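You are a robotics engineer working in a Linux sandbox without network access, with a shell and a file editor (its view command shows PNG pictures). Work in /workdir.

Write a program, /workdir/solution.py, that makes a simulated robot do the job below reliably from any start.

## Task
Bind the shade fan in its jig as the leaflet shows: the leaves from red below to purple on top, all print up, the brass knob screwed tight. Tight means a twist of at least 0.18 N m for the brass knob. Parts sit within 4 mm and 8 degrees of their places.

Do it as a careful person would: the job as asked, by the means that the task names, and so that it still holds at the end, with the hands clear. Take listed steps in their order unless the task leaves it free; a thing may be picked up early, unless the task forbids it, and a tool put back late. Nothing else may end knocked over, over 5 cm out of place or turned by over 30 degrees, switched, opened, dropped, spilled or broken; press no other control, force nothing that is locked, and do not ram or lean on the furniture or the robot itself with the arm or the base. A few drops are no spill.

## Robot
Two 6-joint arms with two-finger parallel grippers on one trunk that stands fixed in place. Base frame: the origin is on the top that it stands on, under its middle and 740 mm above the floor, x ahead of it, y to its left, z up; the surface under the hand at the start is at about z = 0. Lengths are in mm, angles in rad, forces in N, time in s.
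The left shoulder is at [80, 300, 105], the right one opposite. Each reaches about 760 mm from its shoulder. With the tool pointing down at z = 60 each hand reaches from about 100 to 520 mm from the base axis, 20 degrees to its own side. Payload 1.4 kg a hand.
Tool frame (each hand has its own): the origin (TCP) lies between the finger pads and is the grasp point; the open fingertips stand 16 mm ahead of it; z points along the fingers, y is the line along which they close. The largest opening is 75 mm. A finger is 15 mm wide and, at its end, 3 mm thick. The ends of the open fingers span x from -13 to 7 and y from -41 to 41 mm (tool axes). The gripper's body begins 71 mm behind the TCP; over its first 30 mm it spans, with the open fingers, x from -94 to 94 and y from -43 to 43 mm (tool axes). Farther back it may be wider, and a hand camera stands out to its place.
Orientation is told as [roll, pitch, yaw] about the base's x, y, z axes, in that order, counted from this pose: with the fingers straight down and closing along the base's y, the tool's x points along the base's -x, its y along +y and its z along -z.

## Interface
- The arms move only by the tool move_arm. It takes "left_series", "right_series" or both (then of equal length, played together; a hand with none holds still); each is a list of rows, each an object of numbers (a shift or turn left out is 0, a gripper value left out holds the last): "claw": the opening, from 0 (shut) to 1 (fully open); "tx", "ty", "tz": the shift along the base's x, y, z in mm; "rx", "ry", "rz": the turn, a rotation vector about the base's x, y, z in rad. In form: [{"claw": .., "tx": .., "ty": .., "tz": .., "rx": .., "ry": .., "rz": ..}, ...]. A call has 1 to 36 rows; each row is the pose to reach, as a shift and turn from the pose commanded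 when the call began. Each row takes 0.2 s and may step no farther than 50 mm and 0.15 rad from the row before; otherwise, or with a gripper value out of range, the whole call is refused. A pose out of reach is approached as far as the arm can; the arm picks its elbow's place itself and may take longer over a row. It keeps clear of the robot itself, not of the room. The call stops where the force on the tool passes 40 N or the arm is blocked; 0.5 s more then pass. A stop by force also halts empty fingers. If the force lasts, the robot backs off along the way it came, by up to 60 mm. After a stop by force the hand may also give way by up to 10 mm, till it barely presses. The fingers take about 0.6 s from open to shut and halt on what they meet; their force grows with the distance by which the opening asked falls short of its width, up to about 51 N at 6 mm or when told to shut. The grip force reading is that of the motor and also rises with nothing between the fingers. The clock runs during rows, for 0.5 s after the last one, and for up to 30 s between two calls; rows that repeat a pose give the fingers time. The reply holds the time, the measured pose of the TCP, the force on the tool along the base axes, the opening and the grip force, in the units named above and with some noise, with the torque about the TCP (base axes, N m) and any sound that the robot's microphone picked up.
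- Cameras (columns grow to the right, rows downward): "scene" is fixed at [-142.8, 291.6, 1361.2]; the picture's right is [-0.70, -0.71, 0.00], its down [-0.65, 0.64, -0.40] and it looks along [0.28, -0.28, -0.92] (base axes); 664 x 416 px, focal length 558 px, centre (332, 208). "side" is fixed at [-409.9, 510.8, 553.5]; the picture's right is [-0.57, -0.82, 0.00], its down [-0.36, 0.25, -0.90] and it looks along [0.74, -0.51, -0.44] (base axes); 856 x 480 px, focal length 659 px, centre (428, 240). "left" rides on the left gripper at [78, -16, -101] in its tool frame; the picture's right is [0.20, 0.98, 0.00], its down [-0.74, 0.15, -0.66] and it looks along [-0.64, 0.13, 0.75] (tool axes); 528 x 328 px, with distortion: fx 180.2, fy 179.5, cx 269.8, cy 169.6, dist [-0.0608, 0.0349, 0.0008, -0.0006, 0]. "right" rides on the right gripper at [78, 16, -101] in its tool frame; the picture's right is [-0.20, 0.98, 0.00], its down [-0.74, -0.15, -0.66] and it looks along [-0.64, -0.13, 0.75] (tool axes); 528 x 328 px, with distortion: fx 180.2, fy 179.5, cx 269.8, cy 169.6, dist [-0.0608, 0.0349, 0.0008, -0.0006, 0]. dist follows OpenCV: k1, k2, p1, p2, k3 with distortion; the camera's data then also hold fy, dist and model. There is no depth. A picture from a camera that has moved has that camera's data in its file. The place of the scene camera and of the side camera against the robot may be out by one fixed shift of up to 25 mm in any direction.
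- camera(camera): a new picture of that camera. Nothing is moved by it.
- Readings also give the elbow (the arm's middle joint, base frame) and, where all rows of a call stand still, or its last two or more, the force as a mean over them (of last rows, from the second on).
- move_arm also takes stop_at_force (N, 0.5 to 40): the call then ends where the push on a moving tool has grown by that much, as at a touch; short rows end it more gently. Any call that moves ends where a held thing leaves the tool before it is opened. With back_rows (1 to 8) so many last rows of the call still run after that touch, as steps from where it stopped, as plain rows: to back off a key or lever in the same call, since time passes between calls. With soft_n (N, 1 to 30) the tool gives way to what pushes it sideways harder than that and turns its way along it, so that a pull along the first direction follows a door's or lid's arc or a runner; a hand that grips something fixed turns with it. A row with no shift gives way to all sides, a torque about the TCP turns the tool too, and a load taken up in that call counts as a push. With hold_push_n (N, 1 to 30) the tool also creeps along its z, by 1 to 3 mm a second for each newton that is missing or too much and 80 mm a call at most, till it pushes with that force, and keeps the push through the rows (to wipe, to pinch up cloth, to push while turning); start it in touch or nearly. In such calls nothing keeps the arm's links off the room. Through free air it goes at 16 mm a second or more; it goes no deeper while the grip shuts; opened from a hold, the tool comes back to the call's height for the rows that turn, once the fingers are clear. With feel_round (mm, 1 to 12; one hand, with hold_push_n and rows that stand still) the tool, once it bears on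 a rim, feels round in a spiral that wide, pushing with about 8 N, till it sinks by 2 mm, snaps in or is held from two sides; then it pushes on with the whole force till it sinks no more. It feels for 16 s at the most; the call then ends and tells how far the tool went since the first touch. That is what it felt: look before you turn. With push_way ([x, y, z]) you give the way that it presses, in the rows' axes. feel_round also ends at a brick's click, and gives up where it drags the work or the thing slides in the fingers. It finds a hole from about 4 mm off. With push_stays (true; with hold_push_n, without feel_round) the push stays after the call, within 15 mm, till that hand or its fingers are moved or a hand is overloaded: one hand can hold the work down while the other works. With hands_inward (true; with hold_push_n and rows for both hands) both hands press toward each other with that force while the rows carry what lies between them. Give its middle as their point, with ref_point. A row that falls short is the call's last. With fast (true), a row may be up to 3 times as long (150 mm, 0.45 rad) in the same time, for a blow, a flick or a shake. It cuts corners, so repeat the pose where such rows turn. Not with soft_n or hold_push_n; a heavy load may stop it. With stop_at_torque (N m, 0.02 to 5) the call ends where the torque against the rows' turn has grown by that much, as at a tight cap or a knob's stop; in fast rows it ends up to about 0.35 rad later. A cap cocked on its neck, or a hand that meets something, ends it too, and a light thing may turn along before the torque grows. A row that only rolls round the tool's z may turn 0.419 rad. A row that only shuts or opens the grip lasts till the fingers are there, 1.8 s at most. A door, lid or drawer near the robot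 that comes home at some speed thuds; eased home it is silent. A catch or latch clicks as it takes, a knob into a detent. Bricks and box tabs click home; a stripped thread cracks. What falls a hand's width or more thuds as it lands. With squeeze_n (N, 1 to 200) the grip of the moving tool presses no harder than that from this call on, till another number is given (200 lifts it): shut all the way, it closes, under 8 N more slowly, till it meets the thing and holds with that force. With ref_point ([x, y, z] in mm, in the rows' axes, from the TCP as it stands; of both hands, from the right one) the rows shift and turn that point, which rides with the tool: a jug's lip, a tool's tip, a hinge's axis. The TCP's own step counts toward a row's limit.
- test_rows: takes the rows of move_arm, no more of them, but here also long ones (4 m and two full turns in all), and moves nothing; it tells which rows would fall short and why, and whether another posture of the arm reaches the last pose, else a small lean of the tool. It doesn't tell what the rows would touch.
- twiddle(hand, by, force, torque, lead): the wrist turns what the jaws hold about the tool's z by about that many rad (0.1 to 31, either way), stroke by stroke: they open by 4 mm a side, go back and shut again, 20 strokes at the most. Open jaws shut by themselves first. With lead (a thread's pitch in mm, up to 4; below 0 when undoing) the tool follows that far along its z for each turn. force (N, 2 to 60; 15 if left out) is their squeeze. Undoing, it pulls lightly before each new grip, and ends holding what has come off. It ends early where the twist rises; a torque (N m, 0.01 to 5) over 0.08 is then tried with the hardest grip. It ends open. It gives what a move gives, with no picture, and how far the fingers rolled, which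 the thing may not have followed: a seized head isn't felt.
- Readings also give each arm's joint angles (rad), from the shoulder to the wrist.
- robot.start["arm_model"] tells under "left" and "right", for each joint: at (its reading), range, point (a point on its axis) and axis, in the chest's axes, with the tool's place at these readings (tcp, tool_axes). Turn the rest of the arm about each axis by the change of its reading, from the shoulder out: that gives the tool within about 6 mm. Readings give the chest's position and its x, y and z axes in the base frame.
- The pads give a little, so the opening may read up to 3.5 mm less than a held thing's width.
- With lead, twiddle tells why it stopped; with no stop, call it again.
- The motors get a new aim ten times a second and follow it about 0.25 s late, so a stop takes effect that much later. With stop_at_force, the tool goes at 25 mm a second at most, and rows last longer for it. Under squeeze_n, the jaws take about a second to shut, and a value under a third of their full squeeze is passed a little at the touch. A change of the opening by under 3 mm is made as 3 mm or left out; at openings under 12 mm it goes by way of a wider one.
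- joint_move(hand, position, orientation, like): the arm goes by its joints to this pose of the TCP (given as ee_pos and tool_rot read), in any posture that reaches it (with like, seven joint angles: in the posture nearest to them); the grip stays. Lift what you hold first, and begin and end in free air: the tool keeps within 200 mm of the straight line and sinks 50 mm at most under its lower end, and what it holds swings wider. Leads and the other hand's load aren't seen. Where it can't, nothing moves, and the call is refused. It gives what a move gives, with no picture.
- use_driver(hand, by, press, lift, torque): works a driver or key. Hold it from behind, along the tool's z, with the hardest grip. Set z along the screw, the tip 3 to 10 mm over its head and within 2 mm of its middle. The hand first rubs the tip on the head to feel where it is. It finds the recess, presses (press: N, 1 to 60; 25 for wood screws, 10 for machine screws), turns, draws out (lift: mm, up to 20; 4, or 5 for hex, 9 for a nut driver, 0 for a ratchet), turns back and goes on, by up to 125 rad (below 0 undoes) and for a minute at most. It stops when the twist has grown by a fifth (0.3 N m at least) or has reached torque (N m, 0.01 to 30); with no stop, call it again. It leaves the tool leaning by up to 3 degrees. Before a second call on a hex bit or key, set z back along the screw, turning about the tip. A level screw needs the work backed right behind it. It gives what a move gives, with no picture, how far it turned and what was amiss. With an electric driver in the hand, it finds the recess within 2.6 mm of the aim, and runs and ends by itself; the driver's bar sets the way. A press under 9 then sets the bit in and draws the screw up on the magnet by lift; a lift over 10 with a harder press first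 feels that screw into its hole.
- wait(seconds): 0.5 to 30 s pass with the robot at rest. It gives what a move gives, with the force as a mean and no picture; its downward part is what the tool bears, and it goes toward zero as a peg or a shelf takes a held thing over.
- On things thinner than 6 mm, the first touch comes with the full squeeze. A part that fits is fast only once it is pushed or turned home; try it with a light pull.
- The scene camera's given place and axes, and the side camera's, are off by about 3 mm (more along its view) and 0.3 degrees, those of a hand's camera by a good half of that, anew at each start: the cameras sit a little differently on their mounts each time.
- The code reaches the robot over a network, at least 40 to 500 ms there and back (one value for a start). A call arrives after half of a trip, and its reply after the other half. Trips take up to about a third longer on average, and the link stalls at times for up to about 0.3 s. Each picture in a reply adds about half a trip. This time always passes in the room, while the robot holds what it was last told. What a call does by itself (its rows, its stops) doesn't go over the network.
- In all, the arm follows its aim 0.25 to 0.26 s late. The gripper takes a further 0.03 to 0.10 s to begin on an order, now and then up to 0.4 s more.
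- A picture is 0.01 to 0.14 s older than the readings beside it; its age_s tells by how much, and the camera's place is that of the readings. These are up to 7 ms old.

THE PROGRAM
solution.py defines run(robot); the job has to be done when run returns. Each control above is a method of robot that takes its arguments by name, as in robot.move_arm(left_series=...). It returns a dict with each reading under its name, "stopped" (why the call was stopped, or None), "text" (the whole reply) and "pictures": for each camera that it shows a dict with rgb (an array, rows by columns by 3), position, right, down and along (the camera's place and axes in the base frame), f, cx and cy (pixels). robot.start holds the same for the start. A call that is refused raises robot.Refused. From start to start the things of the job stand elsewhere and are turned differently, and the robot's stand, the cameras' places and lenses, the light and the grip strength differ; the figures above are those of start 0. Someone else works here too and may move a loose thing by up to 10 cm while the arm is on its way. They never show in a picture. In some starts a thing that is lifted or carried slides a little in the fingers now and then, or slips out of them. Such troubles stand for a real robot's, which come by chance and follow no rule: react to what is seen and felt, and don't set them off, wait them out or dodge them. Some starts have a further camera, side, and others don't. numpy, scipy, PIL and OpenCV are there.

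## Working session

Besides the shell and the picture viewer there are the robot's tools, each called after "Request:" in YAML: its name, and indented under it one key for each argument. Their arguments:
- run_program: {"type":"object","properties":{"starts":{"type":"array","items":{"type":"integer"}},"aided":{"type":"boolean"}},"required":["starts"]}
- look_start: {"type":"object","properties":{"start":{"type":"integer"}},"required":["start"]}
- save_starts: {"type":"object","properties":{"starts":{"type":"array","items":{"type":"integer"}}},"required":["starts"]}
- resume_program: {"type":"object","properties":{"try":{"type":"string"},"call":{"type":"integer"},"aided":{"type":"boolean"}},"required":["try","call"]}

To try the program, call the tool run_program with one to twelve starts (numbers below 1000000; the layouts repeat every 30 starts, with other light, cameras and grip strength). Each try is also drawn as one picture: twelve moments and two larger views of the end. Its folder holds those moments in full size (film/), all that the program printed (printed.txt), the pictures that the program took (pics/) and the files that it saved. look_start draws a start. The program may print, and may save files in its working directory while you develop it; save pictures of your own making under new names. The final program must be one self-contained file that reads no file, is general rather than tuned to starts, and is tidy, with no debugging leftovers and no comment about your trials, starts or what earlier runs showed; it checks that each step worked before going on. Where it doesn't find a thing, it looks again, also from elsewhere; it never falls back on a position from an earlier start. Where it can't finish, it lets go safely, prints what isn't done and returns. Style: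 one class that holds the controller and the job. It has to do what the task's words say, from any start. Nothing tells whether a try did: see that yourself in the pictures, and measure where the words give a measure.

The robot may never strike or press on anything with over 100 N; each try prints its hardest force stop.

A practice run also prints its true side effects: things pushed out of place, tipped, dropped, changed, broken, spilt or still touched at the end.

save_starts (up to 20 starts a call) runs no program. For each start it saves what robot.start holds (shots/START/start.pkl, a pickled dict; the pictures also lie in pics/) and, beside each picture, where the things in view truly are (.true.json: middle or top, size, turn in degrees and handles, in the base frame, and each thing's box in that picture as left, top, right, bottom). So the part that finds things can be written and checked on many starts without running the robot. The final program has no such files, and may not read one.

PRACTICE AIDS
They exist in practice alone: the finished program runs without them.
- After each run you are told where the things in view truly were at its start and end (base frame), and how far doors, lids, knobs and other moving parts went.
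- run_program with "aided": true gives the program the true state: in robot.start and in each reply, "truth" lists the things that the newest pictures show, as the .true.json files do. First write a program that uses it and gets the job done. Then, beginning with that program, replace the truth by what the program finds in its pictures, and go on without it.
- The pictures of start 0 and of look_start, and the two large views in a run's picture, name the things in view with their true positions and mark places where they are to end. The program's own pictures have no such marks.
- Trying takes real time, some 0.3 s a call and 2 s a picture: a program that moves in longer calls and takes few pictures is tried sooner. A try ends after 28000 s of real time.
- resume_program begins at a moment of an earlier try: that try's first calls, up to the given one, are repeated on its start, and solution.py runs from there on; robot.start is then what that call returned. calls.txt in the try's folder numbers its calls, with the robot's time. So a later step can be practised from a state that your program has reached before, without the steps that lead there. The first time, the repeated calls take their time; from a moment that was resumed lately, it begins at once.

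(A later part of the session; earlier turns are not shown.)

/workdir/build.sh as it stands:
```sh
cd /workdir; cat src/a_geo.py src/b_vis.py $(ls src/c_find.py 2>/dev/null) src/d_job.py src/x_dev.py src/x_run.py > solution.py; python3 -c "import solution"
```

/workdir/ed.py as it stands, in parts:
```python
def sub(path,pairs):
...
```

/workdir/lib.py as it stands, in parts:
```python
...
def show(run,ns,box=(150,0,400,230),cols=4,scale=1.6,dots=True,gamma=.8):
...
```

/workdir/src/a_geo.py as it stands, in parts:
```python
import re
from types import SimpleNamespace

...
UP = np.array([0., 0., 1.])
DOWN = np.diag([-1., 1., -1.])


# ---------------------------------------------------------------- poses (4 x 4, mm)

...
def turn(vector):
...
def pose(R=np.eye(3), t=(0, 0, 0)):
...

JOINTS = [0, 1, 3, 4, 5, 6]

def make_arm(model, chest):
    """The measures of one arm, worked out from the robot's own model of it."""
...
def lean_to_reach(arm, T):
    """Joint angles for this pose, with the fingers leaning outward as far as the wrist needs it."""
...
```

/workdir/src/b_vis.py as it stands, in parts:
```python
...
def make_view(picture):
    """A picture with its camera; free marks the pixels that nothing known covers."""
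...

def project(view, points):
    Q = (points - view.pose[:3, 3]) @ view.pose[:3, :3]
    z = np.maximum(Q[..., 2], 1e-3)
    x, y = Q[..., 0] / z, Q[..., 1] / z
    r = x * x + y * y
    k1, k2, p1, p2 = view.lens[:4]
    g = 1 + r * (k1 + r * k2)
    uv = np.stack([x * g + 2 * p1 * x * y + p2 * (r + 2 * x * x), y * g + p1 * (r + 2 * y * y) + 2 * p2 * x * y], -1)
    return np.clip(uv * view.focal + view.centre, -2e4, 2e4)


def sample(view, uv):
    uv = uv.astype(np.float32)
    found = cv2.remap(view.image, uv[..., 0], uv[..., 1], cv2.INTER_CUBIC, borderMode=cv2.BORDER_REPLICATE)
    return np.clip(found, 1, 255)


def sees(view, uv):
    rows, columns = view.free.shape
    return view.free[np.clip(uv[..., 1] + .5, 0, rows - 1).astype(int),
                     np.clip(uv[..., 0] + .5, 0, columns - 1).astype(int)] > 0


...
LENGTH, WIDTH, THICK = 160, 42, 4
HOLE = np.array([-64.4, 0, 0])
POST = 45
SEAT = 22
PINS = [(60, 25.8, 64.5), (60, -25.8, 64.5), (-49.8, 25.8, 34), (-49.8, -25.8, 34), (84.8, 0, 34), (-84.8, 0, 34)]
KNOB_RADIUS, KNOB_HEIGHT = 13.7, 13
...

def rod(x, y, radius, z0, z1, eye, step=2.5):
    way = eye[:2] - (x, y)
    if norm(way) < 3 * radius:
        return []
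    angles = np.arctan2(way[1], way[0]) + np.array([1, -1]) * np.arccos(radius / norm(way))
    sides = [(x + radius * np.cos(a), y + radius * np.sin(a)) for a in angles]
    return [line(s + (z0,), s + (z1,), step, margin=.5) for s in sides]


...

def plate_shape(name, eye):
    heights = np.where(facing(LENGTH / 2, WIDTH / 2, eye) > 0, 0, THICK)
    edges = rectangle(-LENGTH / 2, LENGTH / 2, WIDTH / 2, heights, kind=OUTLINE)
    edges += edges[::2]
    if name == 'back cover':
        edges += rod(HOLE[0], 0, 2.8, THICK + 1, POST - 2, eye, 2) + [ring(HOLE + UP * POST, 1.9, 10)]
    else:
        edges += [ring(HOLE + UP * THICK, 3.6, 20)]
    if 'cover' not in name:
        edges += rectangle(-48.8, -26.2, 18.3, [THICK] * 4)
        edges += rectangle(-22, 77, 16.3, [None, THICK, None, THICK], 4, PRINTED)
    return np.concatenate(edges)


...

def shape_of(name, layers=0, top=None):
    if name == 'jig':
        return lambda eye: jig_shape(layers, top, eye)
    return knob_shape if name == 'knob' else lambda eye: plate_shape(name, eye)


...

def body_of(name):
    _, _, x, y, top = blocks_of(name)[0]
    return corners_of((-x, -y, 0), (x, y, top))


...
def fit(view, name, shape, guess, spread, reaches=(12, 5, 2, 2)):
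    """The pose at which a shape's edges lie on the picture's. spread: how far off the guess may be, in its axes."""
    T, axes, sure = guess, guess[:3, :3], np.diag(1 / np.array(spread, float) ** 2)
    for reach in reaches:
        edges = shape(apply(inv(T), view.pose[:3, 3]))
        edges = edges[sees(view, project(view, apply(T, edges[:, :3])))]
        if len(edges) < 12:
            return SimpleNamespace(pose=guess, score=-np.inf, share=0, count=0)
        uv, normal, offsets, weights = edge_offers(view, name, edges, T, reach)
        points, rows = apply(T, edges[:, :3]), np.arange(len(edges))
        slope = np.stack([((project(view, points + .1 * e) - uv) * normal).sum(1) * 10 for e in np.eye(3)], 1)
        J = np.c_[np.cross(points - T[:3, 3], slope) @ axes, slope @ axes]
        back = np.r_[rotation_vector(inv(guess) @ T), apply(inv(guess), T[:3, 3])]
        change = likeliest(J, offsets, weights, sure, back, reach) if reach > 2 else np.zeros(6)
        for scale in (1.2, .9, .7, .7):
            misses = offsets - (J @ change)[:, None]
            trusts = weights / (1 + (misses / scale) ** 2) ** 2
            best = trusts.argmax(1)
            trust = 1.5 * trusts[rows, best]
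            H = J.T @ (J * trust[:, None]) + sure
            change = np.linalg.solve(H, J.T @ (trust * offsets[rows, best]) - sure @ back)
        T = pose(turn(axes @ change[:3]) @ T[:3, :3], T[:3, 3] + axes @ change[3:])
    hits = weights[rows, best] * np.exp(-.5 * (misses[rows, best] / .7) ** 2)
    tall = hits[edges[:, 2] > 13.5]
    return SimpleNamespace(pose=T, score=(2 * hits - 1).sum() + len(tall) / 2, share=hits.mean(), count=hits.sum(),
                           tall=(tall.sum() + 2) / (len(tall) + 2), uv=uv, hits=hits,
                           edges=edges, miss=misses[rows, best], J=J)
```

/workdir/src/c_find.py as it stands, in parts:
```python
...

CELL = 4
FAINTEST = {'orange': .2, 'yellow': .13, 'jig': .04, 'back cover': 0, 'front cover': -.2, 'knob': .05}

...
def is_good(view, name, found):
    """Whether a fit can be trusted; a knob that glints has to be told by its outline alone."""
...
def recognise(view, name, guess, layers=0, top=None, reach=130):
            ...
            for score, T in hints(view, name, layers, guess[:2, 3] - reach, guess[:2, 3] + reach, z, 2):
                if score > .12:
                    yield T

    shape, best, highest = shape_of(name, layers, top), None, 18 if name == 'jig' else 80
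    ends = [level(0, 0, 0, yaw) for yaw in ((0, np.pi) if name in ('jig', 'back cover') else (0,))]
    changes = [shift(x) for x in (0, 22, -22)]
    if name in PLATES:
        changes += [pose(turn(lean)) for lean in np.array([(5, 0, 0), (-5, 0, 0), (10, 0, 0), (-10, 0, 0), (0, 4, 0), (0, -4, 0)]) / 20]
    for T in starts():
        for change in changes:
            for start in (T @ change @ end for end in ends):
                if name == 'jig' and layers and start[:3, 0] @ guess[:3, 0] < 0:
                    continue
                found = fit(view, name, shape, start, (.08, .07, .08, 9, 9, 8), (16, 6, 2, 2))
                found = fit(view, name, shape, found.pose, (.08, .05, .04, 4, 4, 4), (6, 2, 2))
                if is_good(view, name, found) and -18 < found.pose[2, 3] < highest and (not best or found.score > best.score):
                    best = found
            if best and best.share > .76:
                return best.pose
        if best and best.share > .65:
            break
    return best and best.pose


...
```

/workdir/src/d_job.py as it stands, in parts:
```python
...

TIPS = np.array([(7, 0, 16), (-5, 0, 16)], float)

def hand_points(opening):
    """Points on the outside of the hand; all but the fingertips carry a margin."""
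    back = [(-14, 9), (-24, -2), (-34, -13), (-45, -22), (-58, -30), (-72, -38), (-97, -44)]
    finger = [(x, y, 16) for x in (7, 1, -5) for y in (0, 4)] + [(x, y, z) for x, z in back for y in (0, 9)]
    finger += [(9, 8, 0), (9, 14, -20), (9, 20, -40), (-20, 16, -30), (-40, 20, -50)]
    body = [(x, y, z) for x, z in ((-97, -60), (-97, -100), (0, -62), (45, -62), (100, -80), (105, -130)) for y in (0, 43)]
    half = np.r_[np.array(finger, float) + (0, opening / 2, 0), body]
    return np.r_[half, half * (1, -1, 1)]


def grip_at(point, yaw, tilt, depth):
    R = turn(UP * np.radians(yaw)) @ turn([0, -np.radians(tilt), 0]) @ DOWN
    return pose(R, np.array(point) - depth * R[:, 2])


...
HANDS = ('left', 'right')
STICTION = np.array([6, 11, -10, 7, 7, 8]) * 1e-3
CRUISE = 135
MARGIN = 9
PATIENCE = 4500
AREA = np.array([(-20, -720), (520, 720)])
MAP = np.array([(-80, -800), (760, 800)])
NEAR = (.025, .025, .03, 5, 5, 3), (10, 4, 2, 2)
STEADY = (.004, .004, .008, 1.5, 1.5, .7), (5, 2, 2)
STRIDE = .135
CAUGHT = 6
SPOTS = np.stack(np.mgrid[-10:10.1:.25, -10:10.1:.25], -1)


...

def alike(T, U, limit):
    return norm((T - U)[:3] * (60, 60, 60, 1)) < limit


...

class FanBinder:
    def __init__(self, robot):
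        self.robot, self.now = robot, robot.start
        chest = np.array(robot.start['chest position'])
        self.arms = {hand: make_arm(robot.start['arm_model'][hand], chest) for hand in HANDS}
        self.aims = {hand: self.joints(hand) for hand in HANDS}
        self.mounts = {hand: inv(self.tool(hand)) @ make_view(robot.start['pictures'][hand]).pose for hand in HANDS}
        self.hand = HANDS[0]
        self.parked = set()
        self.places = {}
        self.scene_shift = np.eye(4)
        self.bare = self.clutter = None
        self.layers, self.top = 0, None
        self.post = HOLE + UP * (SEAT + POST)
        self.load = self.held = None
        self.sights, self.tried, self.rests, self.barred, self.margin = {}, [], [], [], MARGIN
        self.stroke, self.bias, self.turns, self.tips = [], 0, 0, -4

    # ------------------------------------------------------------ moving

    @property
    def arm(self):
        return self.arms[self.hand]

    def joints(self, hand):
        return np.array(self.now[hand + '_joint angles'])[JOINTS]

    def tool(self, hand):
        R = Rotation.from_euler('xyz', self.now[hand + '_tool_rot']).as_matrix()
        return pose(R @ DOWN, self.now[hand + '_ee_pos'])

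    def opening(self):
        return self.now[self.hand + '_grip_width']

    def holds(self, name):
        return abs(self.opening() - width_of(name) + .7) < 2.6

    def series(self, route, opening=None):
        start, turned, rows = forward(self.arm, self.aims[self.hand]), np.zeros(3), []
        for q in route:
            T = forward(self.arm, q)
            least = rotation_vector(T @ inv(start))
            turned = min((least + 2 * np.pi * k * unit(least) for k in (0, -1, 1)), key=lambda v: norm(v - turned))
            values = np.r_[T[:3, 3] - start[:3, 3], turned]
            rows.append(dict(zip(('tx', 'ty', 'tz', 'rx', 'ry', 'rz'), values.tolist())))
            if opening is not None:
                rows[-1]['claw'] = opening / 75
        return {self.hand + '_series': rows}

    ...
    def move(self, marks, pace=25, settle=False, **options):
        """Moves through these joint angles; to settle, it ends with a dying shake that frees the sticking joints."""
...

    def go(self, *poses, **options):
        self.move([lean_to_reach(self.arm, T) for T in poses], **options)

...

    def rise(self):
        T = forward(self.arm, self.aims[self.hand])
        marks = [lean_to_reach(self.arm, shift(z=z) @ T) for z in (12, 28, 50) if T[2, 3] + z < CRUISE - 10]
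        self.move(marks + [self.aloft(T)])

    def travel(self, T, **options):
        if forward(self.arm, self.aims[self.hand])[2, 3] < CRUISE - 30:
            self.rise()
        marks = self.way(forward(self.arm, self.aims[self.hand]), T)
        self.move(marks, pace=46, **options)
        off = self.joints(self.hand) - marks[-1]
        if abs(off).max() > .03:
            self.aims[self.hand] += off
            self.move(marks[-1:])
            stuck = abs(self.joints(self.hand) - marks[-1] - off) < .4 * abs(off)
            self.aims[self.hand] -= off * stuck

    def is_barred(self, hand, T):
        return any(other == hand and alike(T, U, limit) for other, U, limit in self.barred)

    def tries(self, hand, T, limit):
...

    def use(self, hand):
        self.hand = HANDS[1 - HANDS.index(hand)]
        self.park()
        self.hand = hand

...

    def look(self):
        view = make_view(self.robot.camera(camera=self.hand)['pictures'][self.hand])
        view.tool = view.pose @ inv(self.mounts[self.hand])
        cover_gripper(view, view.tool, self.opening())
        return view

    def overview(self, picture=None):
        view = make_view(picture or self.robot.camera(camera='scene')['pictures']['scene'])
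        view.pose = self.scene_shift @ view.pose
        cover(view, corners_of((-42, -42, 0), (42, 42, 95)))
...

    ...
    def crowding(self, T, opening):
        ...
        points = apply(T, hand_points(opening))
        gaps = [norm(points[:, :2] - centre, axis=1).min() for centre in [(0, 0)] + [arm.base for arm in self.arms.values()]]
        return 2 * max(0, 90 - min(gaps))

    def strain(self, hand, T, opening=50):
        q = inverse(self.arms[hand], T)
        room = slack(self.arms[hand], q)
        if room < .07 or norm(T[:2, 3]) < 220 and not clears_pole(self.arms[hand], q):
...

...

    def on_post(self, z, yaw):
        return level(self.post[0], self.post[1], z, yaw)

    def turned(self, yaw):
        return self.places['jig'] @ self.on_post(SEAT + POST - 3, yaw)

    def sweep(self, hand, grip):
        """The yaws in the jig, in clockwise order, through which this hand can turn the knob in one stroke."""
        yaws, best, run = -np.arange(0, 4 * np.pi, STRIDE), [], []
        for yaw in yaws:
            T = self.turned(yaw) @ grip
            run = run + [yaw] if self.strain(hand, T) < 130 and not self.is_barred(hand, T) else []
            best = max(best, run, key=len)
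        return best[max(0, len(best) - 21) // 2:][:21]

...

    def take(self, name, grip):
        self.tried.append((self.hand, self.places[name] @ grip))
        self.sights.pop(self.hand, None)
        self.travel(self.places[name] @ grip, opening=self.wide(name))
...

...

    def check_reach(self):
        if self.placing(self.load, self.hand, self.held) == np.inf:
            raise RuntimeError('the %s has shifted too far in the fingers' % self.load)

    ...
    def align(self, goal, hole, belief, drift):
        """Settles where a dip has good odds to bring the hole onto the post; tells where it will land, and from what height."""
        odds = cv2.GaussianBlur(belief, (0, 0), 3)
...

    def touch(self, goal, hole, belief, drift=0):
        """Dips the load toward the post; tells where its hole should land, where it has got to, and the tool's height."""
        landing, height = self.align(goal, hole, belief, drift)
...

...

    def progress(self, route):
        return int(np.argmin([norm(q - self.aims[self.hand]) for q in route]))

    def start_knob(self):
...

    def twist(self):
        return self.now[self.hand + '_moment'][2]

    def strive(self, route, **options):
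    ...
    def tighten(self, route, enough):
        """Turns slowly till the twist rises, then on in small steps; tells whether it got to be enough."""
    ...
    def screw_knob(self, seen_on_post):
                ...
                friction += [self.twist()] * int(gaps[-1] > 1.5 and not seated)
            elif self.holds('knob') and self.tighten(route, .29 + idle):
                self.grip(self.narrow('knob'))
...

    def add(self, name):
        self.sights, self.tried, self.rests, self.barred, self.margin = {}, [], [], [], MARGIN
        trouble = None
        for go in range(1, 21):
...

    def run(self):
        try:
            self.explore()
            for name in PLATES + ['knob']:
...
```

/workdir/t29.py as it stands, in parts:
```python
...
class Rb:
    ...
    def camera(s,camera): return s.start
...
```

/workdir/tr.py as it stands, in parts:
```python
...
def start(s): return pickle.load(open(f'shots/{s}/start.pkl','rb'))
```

```bash
cd /workdir && awk 'NR>=500 && NR<=1250' runs/028_start27/log.txt | grep -v "   fit" | grep -v "DIP\|OFF" | grep -v "watch" | cut -c1-200; awk 'NR>=960 && NR<=1066' runs/028_start27/log.txt | grep -v "   fit" | cut -c1-200 | tail -30
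```

```text
323 454   TOUCH [-2.  -0.6] [-1.7 -0.4 -1.6] 78.21 78.20
347 484   TOUCH [-1.4 -0.3] [-1.5 -0.6 -1.4] 78.44 78.10
359 498   TOUCH [-0.6 -0.1] [-0.4 -0.6 -2. ] 78.32 78.20
383 529   TOUCH [-0.9 -0.2] [-0.9  0.1 -1.5] 78.75 78.80
407 559   TOUCH [-1.2  0.7] [-1.3  0.  -1.5] 79.20 79.10
431 590   TOUCH [-1.3 -0.6] [-1.4 -0.4 -1.6] 79.26 79.40
455 620   TOUCH [-1.2  0.1] [-1.2  0.8 -1.9] 79.15 79.20
477 648   TOUCH [ 0.1 -0.4] [ 0.2  0.1 -1.7] 79.64 79.50
501 679   TOUCH [-0.4  0.2] [-0.4 -0.  -1.8] 79.62 79.60
525 709   TOUCH [-0.4 -0.3] [-0.2 -0.9 -1.8] 79.81 80.10
549 740   TOUCH [-0.7 -0.7] [-0.7 -0.1 -2. ] 79.85 80.10
573 771   TOUCH [0.1 0.1] [ 0. -0. -2.] 80.42 80.20
575 772 TROUBLE green RuntimeError('the green does not go onto the post') @ ['lay_plate', 'thread', 'thread']
585 786 PUT green [304.8 170.8  11.7  -2.    1.3 -80.9]
588 789 LOCATED jig left [ 194.1  -27.2    1.1   -0.8   -1.2 -167.9] TRUE [195.0, -37.0, 32.0] -173.0 tilt 0 z [0.0, 64.0]
588 789 BEGIN green
591 792 LOCATED green left [300.3 170.7  14.8  -3.3   2.3 -81. ] TRUE [305.0, 164.0, 16.0] -86.0 tilt 0 z [14.0, 18.0]
593 792 PLAN green left [-22.3   0.   10.7 180.   15.  180. ] True
599 800   post [-64.8  -0.8  67. ]
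609 815 TOOK green 41.10 [-0.3 -0.  -0.5 -0.1  0.4 -0.1]
635 850   TOUCH [-0.4 -1.2] [-0.4 -0.6 -2.6] 77.04 77.20
659 880   TOUCH [-1.6 -0.1] [-1.3 -0.7 -1.6] 78.07 78.00
679 906   TOUCH [-0.8  0.5] [-0.3 -0.6 -6.2] 73.59 73.70
679 906 THREADED green 68
684 911 CHECK green [ 0.2 -0.9 36.   0.1 -0.   0.3] TRUE [197.0, -36.0, 40.0] -172.0 tilt 0 z [38.0, 42.0]
684 911 BEGIN teal
525 709   TOUCH [-0.4 -0.3] [-0.2 -0.9 -1.8] 79.81 80.10
527 711   watch green [ 0.1 -1.5  4.1] [ 0.3 -1.6 71.4 -1.2 -0.2  0.5] held [ -21.4   -0.3   12.2 -179.4    0.8 -179.9] [-0.4, 1.5, -1.1] 
529 713   watch green [0.2 1.5 3.8] [ 0.4  0.9 70.8  0.6 -0.   0.1] held [ -21.4   -0.3   12.2 -179.4    0.8 -179.9] [0.1, -0.9, -0.2] 
531 716   watch green [-0.8 -0.4  4.3] [-0.6 -0.7 71.   0.7  0.2  0.3] held [ -21.4   -0.3   12.2 -179.4    0.8 -179.9] [0.0, -0.7, 0.1] 
533 719   watch green [ 0.4 -0.   5.1] [ 0.6 -0.3 71.8  0.6  0.2  0.3] held [ -21.4   -0.3   12.2 -179.4    0.8 -179.9] [-0.1, -1.4, 0.2] 
535 722   watch green [0.7 1.  5.6] [ 0.9  0.3 72.5  0.6  0.1 -0. ] held [ -21.4   -0.3   12.2 -179.4    0.8 -179.9] [-0.2, -0.3, 0.6] 
537 724   watch green [-0.5 -0.2  5. ] [-0.4 -0.2 71.8  0.6  0.1  0.6] held [ -21.4   -0.3   12.2 -179.4    0.8 -179.9] [1.1, -0.5, -0.2] 
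539 727   watch green [-0.9  0.7  3.8] [-0.7  0.4 70.7  0.5  0.1  0.3] held [ -21.4   -0.3   12.1 -179.4    0.8 -179.9] [0.6, -1.0, 0.2] 
541 730   watch green [-1.3  1.4  5.7] [-1.1  1.2 72.5  0.7  0.2  0.4] held [ -21.4   -0.3   12.2 -179.4    0.8 -179.9] [-0.1, -0.6, 0.2] 
543 733   watch green [-0.1  1.3  5.1] [ 0.1  0.7 71.9  0.7  0.2  0. ] held [ -21.4   -0.3   12.2 -179.4    0.8 -179.9] [0.5, 0.8, -0.3] 
545 735   watch green [0.5 0.4 4.5] [ 0.6 -0.2 71.4  0.4  0.1  0.1] held [ -21.4   -0.3   12.2 -179.4    0.8 -179.9] [-1.3, 0.4, 0.2] 
547 738   watch green [-0.5  0.1  5.2] [-0.3  0.  71.9  0.6  0.2  0.5] held [ -21.4   -0.3   12.2 -179.4    0.8 -179.9] [-0.1, -0.4, -0.4] 
548 740    OFF [  0. -27.   1.  -4.   2.   2.]  ['touch', 'dip', 'dip']
548 740   DIP 12.69 [0.0, -0.5, 2.3]
549 740   watch green [-0.7 -0.1 -2. ] [-0.5 -0.1 64.7 -0.5  0.2  0.6] held [ -21.4   -0.3   12.2 -179.4    0.8 -179.9] [0.0, -0.5, 2.3] 
549 740   TOUCH [-0.7 -0.7] [-0.7 -0.1 -2. ] 79.85 80.10
551 741   watch green [-0.2 -0.9  3.6] [-0.1 -0.8 70.6 -1.5  0.   0.7] held [ -21.4   -0.3   12.2 -179.4    0.8 -179.9] [-1.7, 1.2, -1.1] 
553 744   watch green [-0.5 -0.2  4.3] [-0.3 -0.7 71.2  0.6  0.1  0.1] held [ -21.4   -0.3   12.2 -179.4    0.8 -179.9] [0.2, -0.6, 0.6] 
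555 747   watch green [-0.6  0.3  5.5] [-0.4 -0.  72.3  0.7  0.1  0.2] held [ -21.4   -0.3   12.2 -179.4    0.8 -179.9] [1.0, -0.9, -0.1] 
557 750   watch green [-0.8  0.4  5.1] [-0.7  0.2 71.7  0.6  0.4  0.4] held [ -21.4   -0.3   12.2 -179.4    0.8 -179.9] [0.1, 0.0, -1.2] 
559 752   watch green [0.5 0.1 4.6] [ 0.6 -0.4 71.3  0.6  0.2  0.1] held [ -21.4   -0.3   12.2 -179.4    0.8 -179.9] [0.5, -0.1, -0.1] 
561 755   watch green [-0.3  0.2  4.9] [-0.2 -0.1 71.9  0.6  0.   0.3] held [ -21.4   -0.3   12.2 -179.4    0.8 -179.9] [0.4, 0.8, -1.4] 
563 758   watch green [-1.3  0.1  4.7] [-1.1 -0.2 71.3  0.6  0.3  0.3] held [ -21.4   -0.3   12.2 -179.4    0.8 -179.9] [-0.2, 0.6, -0.7] 
565 760   watch green [0.  1.2 4.4] [ 0.2  0.8 71.3  0.6  0.1  0.2] held [ -21.4   -0.3   12.2 -179.4    0.8 -179.9] [0.7, 0.0, 0.4] 
567 763   watch green [-1.   0.5  4.7] [-0.8  0.2 71.4  0.6  0.3  0.3] held [ -21.4   -0.3   12.2 -179.4    0.8 -179.9] [-1.2, 1.8, -1.4] 
569 766   watch green [-0.7 -1.2  5.4] [-0.6 -1.4 72.   0.5  0.3  0.3] held [ -21.4   -0.3   12.1 -179.4    0.9 -179.8] [-0.4, -0.4, 0.4] 
571 769   watch green [0.2 0.5 4. ] [ 0.4  0.4 71.   0.7  0.   0.5] held [ -21.4   -0.3   12.2 -179.4    0.9 -179.9] [-0.2, -0.3, -0.4] 
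572 771   DIP 11.52 [-1.0, 2.2, 2.3]
573 771   watch green [ 0. -0. -2.] [ 0.2  0.  65.1 -0.5 -0.1  0.6] held [ -21.4   -0.3   12.2 -179.4    0.9 -179.9] [-1.0, 2.2, 2.3] 
573 771   TOUCH [0.1 0.1] [ 0. -0. -2.] 80.42 80.20
```

```bash
cd /workdir && for f in 015_start29 018_start2 021_start1 021_start2 028_start28 028_start35 028_start37 028_start50; do echo == $f; grep -v "   fit" runs/$f/log.txt | grep "LOCATED\|TROUBLE.*left the tool" | grep -v "LOCATED jig" | grep -B1 -A1 "TROUBLE" | sed -e 's/RuntimeError.*in row/row/' -e 's/the held.*@//' | cut -c1-170 | head -12; done
```

```text
== 015_start29
333 424 LOCATED purple left [ 370.3   53.    15.5    1.1    1.5 -109. ] TRUE [373.0, 56.0, 16.0] -113.0 tilt 0 z [14.0, 18.0]
349 446 TROUBLE purple row 6 (left hand):  ['take', 'take', 'rise', 'move', 'play']
358 458 LOCATED purple left [ 383.3   45.8   15.2    0.8    1.1 -106.4] TRUE [383.0, 48.0, 16.0] -110.0 tilt 0 z [14.0, 18.0]
--
604 789 LOCATED knob left [213.5 418.6  -2.6   1.2  -0.1   0.1] TRUE [215.0, 413.0, 7.0] 176.0 tilt 0 z [0.0, 13.0]
620 809 TROUBLE knob row 5 (left hand):  ['take', 'take', 'rise', 'move', 'play']
629 820 LOCATED knob left [209.7 412.4  -1.8   2.8  -0.4  -0. ] TRUE [211.0, 407.0, 7.0] 177.0 tilt 0 z [0.0, 13.0]
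647 848 TROUBLE knob row 6 (left hand):  ['start_knob', 'thread', 'thread', 'approach', 'travel', 'move', 'play']
656 856 LOCATED knob left [203.2 409.2  -3.5   0.6  -1.2  -0. ] TRUE [204.0, 404.0, 7.0] -166.0 tilt 0 z [0.0, 13.0]
672 881 TROUBLE knob row 5 (left hand):  ['take', 'take', 'rise', 'move', 'play']
681 891 LOCATED knob left [191.2 406.4  -0.9  -1.1  -0.3   0. ] TRUE [197.0, 402.0, 7.0] -169.0 tilt 0 z [0.0, 13.0]
--
== 018_start2
62 141 LOCATED back cover right [ 409.3 -612.9   -5.5   -8.8   -1.4 -135.4] TRUE [410.0, -631.0, 22.0] -136.0 tilt 0 z [0.0, 45.0]
80 175 TROUBLE back cover row 6 (right hand):  ['seat_cover', 'approach', 'travel', 'move', 'play']
92 193 LOCATED back cover right [ 436.1 -499.3    0.   -25.8    2.4  -74.9] TRUE [447.0, -512.0, 28.0] -75.0 tilt 21 z [0.0, 57.0]
== 021_start1
417 600 LOCATED front cover left [251.  164.4   7.9  -4.3   2.  -91.8] TRUE [258.0, 150.0, 16.0] -89.0 tilt 0 z [14.0, 18.0]
436 631 TROUBLE front cover row 6 (left hand):  ['take', 'take', 'rise', 'move', 'play']
447 660 LOCATED front cover left [241.5 163.6  11.7  -3.7   3.1 -90.5] TRUE [252.0, 153.0, 16.0] -89.0 tilt 0 z [14.0, 18.0]
== 021_start2
883 1257 LOCATED knob right [  43.3 -179.1    4.1   -2.1   -3.4    0.1] TRUE [29.0, -156.0, 7.0] 155.0 tilt 0 z [0.0, 13.0]
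896 1290 TROUBLE knob row 6 (left hand):  ['take', 'take', 'rise', 'move', 'play']
906 1314 LOCATED knob right [  42.1 -168.2    3.8    0.3   -3.4   -0. ] TRUE [27.0, -145.0, 7.0] 152.0 tilt 0 z [0.0, 13.0]
== 028_start28
487 845 LOCATED knob right [ 454.7 -270.8   -3.8    1.1   -1.4   -0. ] TRUE [454.0, -270.0, 7.0] -158.0 tilt 0 z [0.0, 13.0]
525 895 TROUBLE knob row 6 (right hand):  ['rise', 'move', 'move', 'play']
534 907 LOCATED knob right [ 480.3 -281.6   -5.4    1.8   -2.4   -0.1] TRUE [479.0, -278.0, 7.0] -170.0 tilt 0 z [0.0, 13.0]
== 028_start35
313 523 LOCATED blue right [ 256.2 -437.7   16.3   -2.5    0.9  -90.9] TRUE [262.0, -438.0, 16.0] -94.0 tilt 0 z [14.0, 18.0]
334 552 TROUBLE blue row 8 (right hand):  ['lay_plate', 'thread', 'thread', 'approach', 'travel', 'move', 'move', 'play']
346 568 LOCATED blue right [ 286.2 -326.4   30.9   -2.    12.8  -87.2] TRUE [290.0, -325.0, 31.0] -90.0 tilt 13 z [12.0, 51.0]
== 028_start37
418 640 LOCATED purple right [ 366.  -428.1   11.6   -2.3    3.3  -87.5] TRUE [367.0, -433.0, 16.0] -83.0 tilt 0 z [14.0, 18.0]
437 669 TROUBLE purple row 5 (right hand):  ['rise', 'move', 'move', 'play']
446 682 LOCATED purple right [ 361.6 -428.1   12.1   -2.3    3.4  -87.5] TRUE [360.0, -432.0, 16.0] -82.0 tilt 0 z [14.0, 18.0]
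== 028_start50
392 625 LOCATED purple right [ 430.1 -381.7   14.8    0.5    1.2  -86.5] TRUE [427.0, -380.0, 16.0] -89.0 tilt 0 z [14.0, 18.0]
413 657 TROUBLE purple row 6 (right hand):  ['lay_plate', 'thread', 'thread', 'approach', 'travel', 'move', 'move', 'play']
425 672 LOCATED purple right [ 426.9 -358.2   14.     0.8    0.7  -72.9] TRUE [424.0, -358.0, 16.0] -75.0 tilt 0 z [14.0, 18.0]
```

```bash
cd /workdir && cat > chk.py <<'EOF'
import ast,sys,re,builtins
src=open(sys.argv[1]).read()
for i,l in enumerate(src.split('\n'),1):
    if len(l)>120: print('LONG',i,len(l),l.strip()[:60])
    if l.rstrip()!=l: print('TRAIL',i)
t=ast.parse(src)
defs=set()
for n in ast.walk(t):
    if isinstance(n,(ast.FunctionDef,ast.ClassDef)): defs.add(n.name)
for n in t.body:
    if isinstance(n,ast.Assign):
        for x in ast.walk(n.targets[0]):
            if isinstance(x,ast.Name): defs.add(x.id)
for d in sorted(defs):
    if len(re.findall(r'\b%s\b'%d,src))<2: print('UNUSED',d)
glob={n.name for n in t.body if isinstance(n,(ast.FunctionDef,ast.ClassDef))}|{x.id for n in t.body if isinstance(n,ast.Assign) for x in ast.walk(n.targets[0]) if isinstance(x,ast.Name)}|{a.asname or a.name for n in t.body if isinstance(n,(ast.Import,ast.ImportFrom)) for a in n.names}|set(dir(builtins))
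fs=[n for n in t.body if isinstance(n,ast.FunctionDef)]+[m for n in t.body if isinstance(n,ast.ClassDef) for m in n.body if isinstance(m,ast.FunctionDef)]
for f in fs:
    st={x.id for x in ast.walk(f) if isinstance(x,ast.Name) and isinstance(x.ctx,ast.Store)}|{a.arg for x in ast.walk(f) if isinstance(x,ast.arguments) for a in x.args+x.kwonlyargs+[y for y in(x.vararg,x.kwarg) if y]}|{x.name for x in ast.walk(f) if isinstance(x,(ast.FunctionDef,ast.ExceptHandler)) and x is not f and x.name}
    ld={x.id for x in ast.walk(f) if isinstance(x,ast.Name) and isinstance(x.ctx,ast.Load)}
    for u in st-ld-{'_','self'}: print('unused local',f.name,u)
    for u in ld-st-glob: print('UNDEFINED',f.name,u)
    for u in st&(glob-set(dir(builtins))): print('shadows',f.name,u)
attrs={x.attr for x in ast.walk(t) if isinstance(x,ast.Attribute) and isinstance(x.value,ast.Name) and x.value.id=='self' and isinstance(x.ctx,ast.Load)}
sets={x.attr for x in ast.walk(t) if isinstance(x,ast.Attribute) and isinstance(x.value,ast.Name) and x.value.id=='self' and isinstance(x.ctx,ast.Store)}
print('attr never read',sets-attrs,'attr never set',attrs-sets-defs)
print('no docstring:',[f.name for f in fs if not ast.get_docstring(f) and f.end_lineno-f.lineno>6])
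EOF
cat src/a_geo.py src/b_vis.py src/c_find.py src/d_job.py > /tmp/f.py; python3 chk.py /tmp/f.py; cat ed.py
```

```text
LONG 544 136 changes += [pose(turn(lean)) for lean in np.array([(5, 0, 0)
LONG 552 126 if is_good(view, name, found) and -18 < found.pose[2, 3] < h
LONG 585 123 body = [(x, y, z) for x, z in ((-97, -60), (-97, -100), (0, 
LONG 1011 125 gaps = [norm(points[:, :2] - centre, axis=1).min() for centr
LONG 1242 128 """Settles where a dip has good odds to bring the hole onto 
LONG 1261 122 """Dips the load toward the post; tells where its hole shoul
UNUSED FanBinder
UNUSED __init__
attr never read set() attr never set set()
no docstring: ['project', 'plate_shape', '__init__', 'series', 'travel', 'take', 'add', 'run']
def sub(path,pairs):
    s=open(path).read()
    for a,b in pairs:
        assert s.count(a)==1,(path,a[:60],s.count(a))
        s=s.replace(a,b)
    open(path,'w').write(s)
def between(path,a,b,new):
    s=open(path).read();i=s.index(a);j=s.index(b,i) if b else len(s)
    open(path,'w').write(s[:i]+new+s[j:])
```

```bash
cd /workdir && cat > e5.py <<'EOF'
from ed import *
sub('src/a_geo.py',[
("import re\n",'''"""Binds the shade fan in its jig: back cover, the leaves from red to purple, front cover and brass knob.

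The scene camera gives rough places; everything finer comes from fitting the things' edges to the
pictures of a hand's camera. The arms sag and stick, so a load is always steered by where it shows
against the jig in one picture. Lengths are in mm, angles in rad; poses are 4 x 4 matrices.
"""
import re
'''),
("# ---------------------------------------------------------------- poses (4 x 4, mm)","# ---------------------------------------------------------------- poses"),
("JOINTS = [0, 1, 3, 4, 5, 6]","JOINTS = [0, 1, 3, 4, 5, 6]  # of the seven readings, the ones that move"),
("DOWN = np.diag([-1., 1., -1.])","DOWN = np.diag([-1., 1., -1.])  # the tool's axes with the fingers straight down"),
])
sub('src/b_vis.py',[
("def project(view, points):\n",'def project(view, points):\n    """The pixels at which these points show."""\n'),
("def sample(view, uv):\n",'def sample(view, uv):\n    """The colours at a grid of pixels."""\n'),
("def sees(view, uv):\n",'def sees(view, uv):\n    """Which of these pixels are in the picture and not covered."""\n'),
("""HOLE = np.array([-64.4, 0, 0])
POST = 45
SEAT = 22
PINS = [""","""HOLE = np.array([-64.4, 0, 0])  # a plate's hole, and the foot of the back cover's post
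POST = 45  # the tip of the post above the back cover's underside
SEAT = 22  # the back cover's underside above the jig's
PINS = ["""),
("def rod(x, y, radius, z0, z1, eye, step=2.5):\n",'def rod(x, y, radius, z0, z1, eye, step=2.5):\n    """The two sides of an upright rod, as they show from the eye."""\n'),
("def plate_shape(name, eye):\n",'def plate_shape(name, eye):\n    """A cover or a leaf, with its hole or post and its print."""\n'),
("def shape_of(name, layers=0, top=None):\n",'def shape_of(name, layers=0, top=None):\n    """A function that gives a thing\'s edges for a place of the eye in its frame."""\n'),
("def body_of(name):\n",'def body_of(name):\n    """The corners of a thing\'s main body."""\n'),
('''    """The pose at which a shape's edges lie on the picture's. spread: how far off the guess may be, in its axes."""
''','''    """The pose at which a shape's edges lie on the picture's. spread: how far off the guess may be, in its axes.

    With the pose come the count and the share of the edge points that are met, and that share for the tall parts."""
'''),
("""                           tall=(tall.sum() + 2) / (len(tall) + 2), uv=uv, hits=hits,
                           edges=edges, miss=misses[rows, best], J=J)
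""","""                           tall=(tall.sum() + 2) / (len(tall) + 2))
"""),
])
sub('src/c_find.py',[
("CELL = 4\n","CELL = 4  # the size of a map's cell\n"),
("""        changes += [pose(turn(lean)) for lean in np.array([(5, 0, 0), (-5, 0, 0), (10, 0, 0), (-10, 0, 0), (0, 4, 0), (0, -4, 0)]) / 20]
""","""        leans = (.25, 0, 0), (.5, 0, 0), (0, .2, 0)
        changes += [pose(turn(np.multiply(lean, side))) for lean in leans for side in (1, -1)]
"""),
("""                if is_good(view, name, found) and -18 < found.pose[2, 3] < highest and (not best or found.score > best.score):
                    best = found
""","""                better = not best or found.score > best.score
                if better and is_good(view, name, found) and -18 < found.pose[2, 3] < highest:
                    best = found
"""),
])
sub('src/d_job.py',[
("TIPS = np.array([(7, 0, 16), (-5, 0, 16)], float)","TIPS = np.array([(7, 0, 16), (-5, 0, 16)], float)  # front and back of the fingertips, in the tool's frame"),
("""    body = [(x, y, z) for x, z in ((-97, -60), (-97, -100), (0, -62), (45, -62), (100, -80), (105, -130)) for y in (0, 43)]
""","""    outline = [(-97, -60), (-97, -100), (0, -62), (45, -62), (100, -80), (105, -130)]
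    body = [(x, y, z) for x, z in outline for y in (0, 43)]
"""),
("def grip_at(point, yaw, tilt, depth):\n",'def grip_at(point, yaw, tilt, depth):\n    """The tool\'s pose with this point so deep in the fingers; yaw and tilt are in degrees."""\n'),
("""STICTION = np.array([6, 11, -10, 7, 7, 8]) * 1e-3
CRUISE = 135
MARGIN = 9
PATIENCE = 4500
AREA = np.array([(-20, -720), (520, 720)])
MAP = np.array([(-80, -800), (760, 800)])
NEAR = (.025, .025, .03, 5, 5, 3), (10, 4, 2, 2)
STEADY = (.004, .004, .008, 1.5, 1.5, .7), (5, 2, 2)
STRIDE = .135
CAUGHT = 6
SPOTS = np.stack(np.mgrid[-10:10.1:.25, -10:10.1:.25], -1)
""","""STICTION = np.array([6, 11, -10, 7, 7, 8]) * 1e-3  # how far each joint's aim must lead before it moves
CRUISE = 135  # the tool's height on its way
MARGIN = 9  # room to spare between the hand and the rest of the robot
PATIENCE = 4500  # seconds after which no new go at a thing begins
AREA = np.array([(-20, -720), (520, 720)])  # where things can be reached
MAP = np.array([(-80, -800), (760, 800)])  # where things may be in the way
NEAR = (.025, .025, .03, 5, 5, 3), (10, 4, 2, 2)  # spread and reaches of a fit after a short move
STEADY = (.004, .004, .008, 1.5, 1.5, .7), (5, 2, 2)  # the same from a posture that has been surveyed
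STRIDE = .135  # the knob's turn in one row
CAUGHT = 6  # the turn after which the knob has surely caught the thread
TIGHT = .29  # the twist that the knob is given beyond the wrist's friction, in N m
SPOTS = np.stack(np.mgrid[-10:10.1:.25, -10:10.1:.25], -1)  # places round the tip of the post
"""),
("def alike(T, U, limit):\n",'def alike(T, U, limit):\n    """Whether two poses are about the same."""\n'),
('''class FanBinder:
    def __init__(self, robot):
        self.robot, self.now = robot, robot.start
        chest = np.array(robot.start['chest position'])
        self.arms = {hand: make_arm(robot.start['arm_model'][hand], chest) for hand in HANDS}
        self.aims = {hand: self.joints(hand) for hand in HANDS}
        self.mounts = {hand: inv(self.tool(hand)) @ make_view(robot.start['pictures'][hand]).pose for hand in HANDS}
        self.hand = HANDS[0]
        self.parked = set()
        self.places = {}
        self.scene_shift = np.eye(4)
        self.bare = self.clutter = None
        self.layers, self.top = 0, None
        self.post = HOLE + UP * (SEAT + POST)
        self.load = self.held = None
        self.sights, self.tried, self.rests, self.barred, self.margin = {}, [], [], [], MARGIN
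        self.stroke, self.bias, self.turns, self.tips = [], 0, 0, -4
''','''class FanBinder:
    """Drives the arms and does the job. A step that fails raises RuntimeError and is tried anew;
    LookupError means that the job can't be finished."""

    def __init__(self, robot):
        self.robot, self.now = robot, robot.start
        chest = np.array(robot.start['chest position'])
        self.arms = {hand: make_arm(robot.start['arm_model'][hand], chest) for hand in HANDS}
        self.aims = {hand: self.joints(hand) for hand in HANDS}
        self.mounts = {hand: inv(self.tool(hand)) @ make_view(robot.start['pictures'][hand]).pose for hand in HANDS}
        self.hand, self.parked = HANDS[0], set()
        self.load = self.held = None  # what the working hand holds, and the tool's pose in that thing's frame

        self.places = {}  # the poses of the jig and of the things that are not in it yet
        self.scene_shift = np.eye(4)  # by how much the scene camera's given place is out
        self.bare = self.clutter = None  # maps of the free table, and of how high other things may stand
        self.layers, self.top = 0, None  # how many plates are in the jig, and the pose of the uppermost one there
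        self.post = HOLE + UP * (SEAT + POST)  # the tip of the post in the jig's frame

        self.sights = {}  # where each hand has seen the thing whose turn it is
        self.tried, self.barred, self.rests = [], [], []  # tool poses used and refused for it, and where it has lain
        self.margin = MARGIN

        self.stroke = []  # poses at the tip of the post through which the hand turns the knob
        self.turns = 0  # how far the knob has been turned
        self.bias, self.tips = 0, -4  # where the knob's axis lies between the fingers; their height over the post
'''),
("    def holds(self, name):\n",'    def holds(self, name):\n        """Whether the fingers stand as wide apart as this thing."""\n'),
("    def series(self, route, opening=None):\n",'    def series(self, route, opening=None):\n        """The rows for move_arm that lead through these joint angles."""\n'),
("    def go(self, *poses, **options):\n        self.move([lean_to_reach(self.arm, T) for T in poses], **options)",
 "    def go(self, T, **options):\n        self.move([lean_to_reach(self.arm, T)], **options)"),
("    def rise(self):\n",'    def rise(self):\n        """Goes straight up to the height for travelling."""\n'),
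("    def travel(self, T, **options):\n",'    def travel(self, T, **options):\n        """Goes to a place high above this pose, and makes up for the sag there."""\n'),
("self.move(marks, pace=46, **options)","self.move(marks, pace=25 if self.load else 46, **options)"),
("    def is_barred(self, hand, T):\n",'    def is_barred(self, hand, T):\n        """Whether the robot has refused about this pose."""\n'),
("    def use(self, hand):\n",'    def use(self, hand):\n        """Makes this the working hand, with the other one parked."""\n'),
("    def look(self):\n",'    def look(self):\n        """A new view from the working hand."""\n'),
("    def overview(self, picture=None):\n",'    def overview(self, picture=None):\n        """A view from the scene camera."""\n'),
("""        gaps = [norm(points[:, :2] - centre, axis=1).min() for centre in [(0, 0)] + [arm.base for arm in self.arms.values()]]
        return 2 * max(0, 90 - min(gaps))
""","""        centres = [(0, 0)] + [arm.base for arm in self.arms.values()]
        return 2 * max(0, 90 - min(norm(points[:, :2] - centre, axis=1).min() for centre in centres))
"""),
("    def strain(self, hand, T, opening=50):\n",'    def strain(self, hand, T, opening=50):\n        """The cost of a pose for this arm; infinite where it can\'t be reached."""\n'),
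("    def on_post(self, z, yaw):\n",'    def on_post(self, z, yaw):\n        """A pose on the axis of the post, in the jig\'s frame."""\n'),
("    def turned(self, yaw):\n",'    def turned(self, yaw):\n        """The knob\'s pose, as it starts on the post, at this yaw in the jig."""\n'),
("    def take(self, name, grip):\n",'    def take(self, name, grip):\n        """Grips a thing, looking at it twice on the way down."""\n'),
("    def check_reach(self):\n",'    def check_reach(self):\n        """Makes sure that the load can still go in the way it is held now."""\n'),
('''"""Settles where a dip has good odds to bring the hole onto the post; tells where it will land, and from what height."""''',
 '''"""Settles where a dip has good odds to meet the post; tells where the hole will land, and from what height."""'''),
('''"""Dips the load toward the post; tells where its hole should land, where it has got to, and the tool's height."""''',
 '''"""Dips the load onto the post; tells where its hole should land, where it has got, and the tool's height."""'''),
("    def progress(self, route):\n",'    def progress(self, route):\n        """The step of a stroke that the hand has got to."""\n'),
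("    def twist(self):\n",'    def twist(self):\n        """The torque with which the hand tightens."""\n'),
("self.tighten(route, .29 + idle)","self.tighten(route, TIGHT + idle)"),
("    def add(self, name):\n",'    def add(self, name):\n        """Gets a thing onto the fan; after a mishap it frees the hand, looks again and has another go."""\n'),
("    def run(self):\n",'    def run(self):\n        """Binds the fan and gets the hands clear."""\n'),
])
EOF
python3 e5.py && cat > src/z_end.py <<'EOF'


def run(robot):
    FanBinder(robot).run()
EOF
cat > final.sh <<'EOF'
cd /workdir; cat src/a_geo.py src/b_vis.py src/c_find.py src/d_job.py src/z_end.py > solution.py; python3 -c "import solution"; python3 chk.py solution.py; wc solution.py
EOF
sh final.sh; grep -n "self.go(.*, self\.\|self.go(\*" src/d_job.py
```

```text
UNUSED __init__
shadows sweep run
attr never read set() attr never set set()
no docstring: ['__init__']
 1576 10386 78568 solution.py
722:        self.go(shift(z=12) @ forward(self.arm, self.aims[self.hand]), pace=6)
875:                self.go(shift(z=12) @ forward(self.arm, self.aims[self.hand]))
```

```bash
cd /workdir && python3 - <<'EOF'
from ed import *
sub('src/d_job.py',[
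("yaws, best, run = -np.arange(0, 4 * np.pi, STRIDE), [], []","yaws, best, row = -np.arange(0, 4 * np.pi, STRIDE), [], []"),
("run = run + [yaw] if self.strain","row = row + [yaw] if self.strain"),
("best = max(best, run, key=len)","best = max(best, row, key=len)"),
])
EOF
sh final.sh; mkdir -p old/src029; cp src/*.py old/src029/; cp solution.py old/final029.py
```

```text
UNUSED __init__
attr never read set() attr never set set()
no docstring: ['__init__']
 1576 10386 78568 solution.py
```

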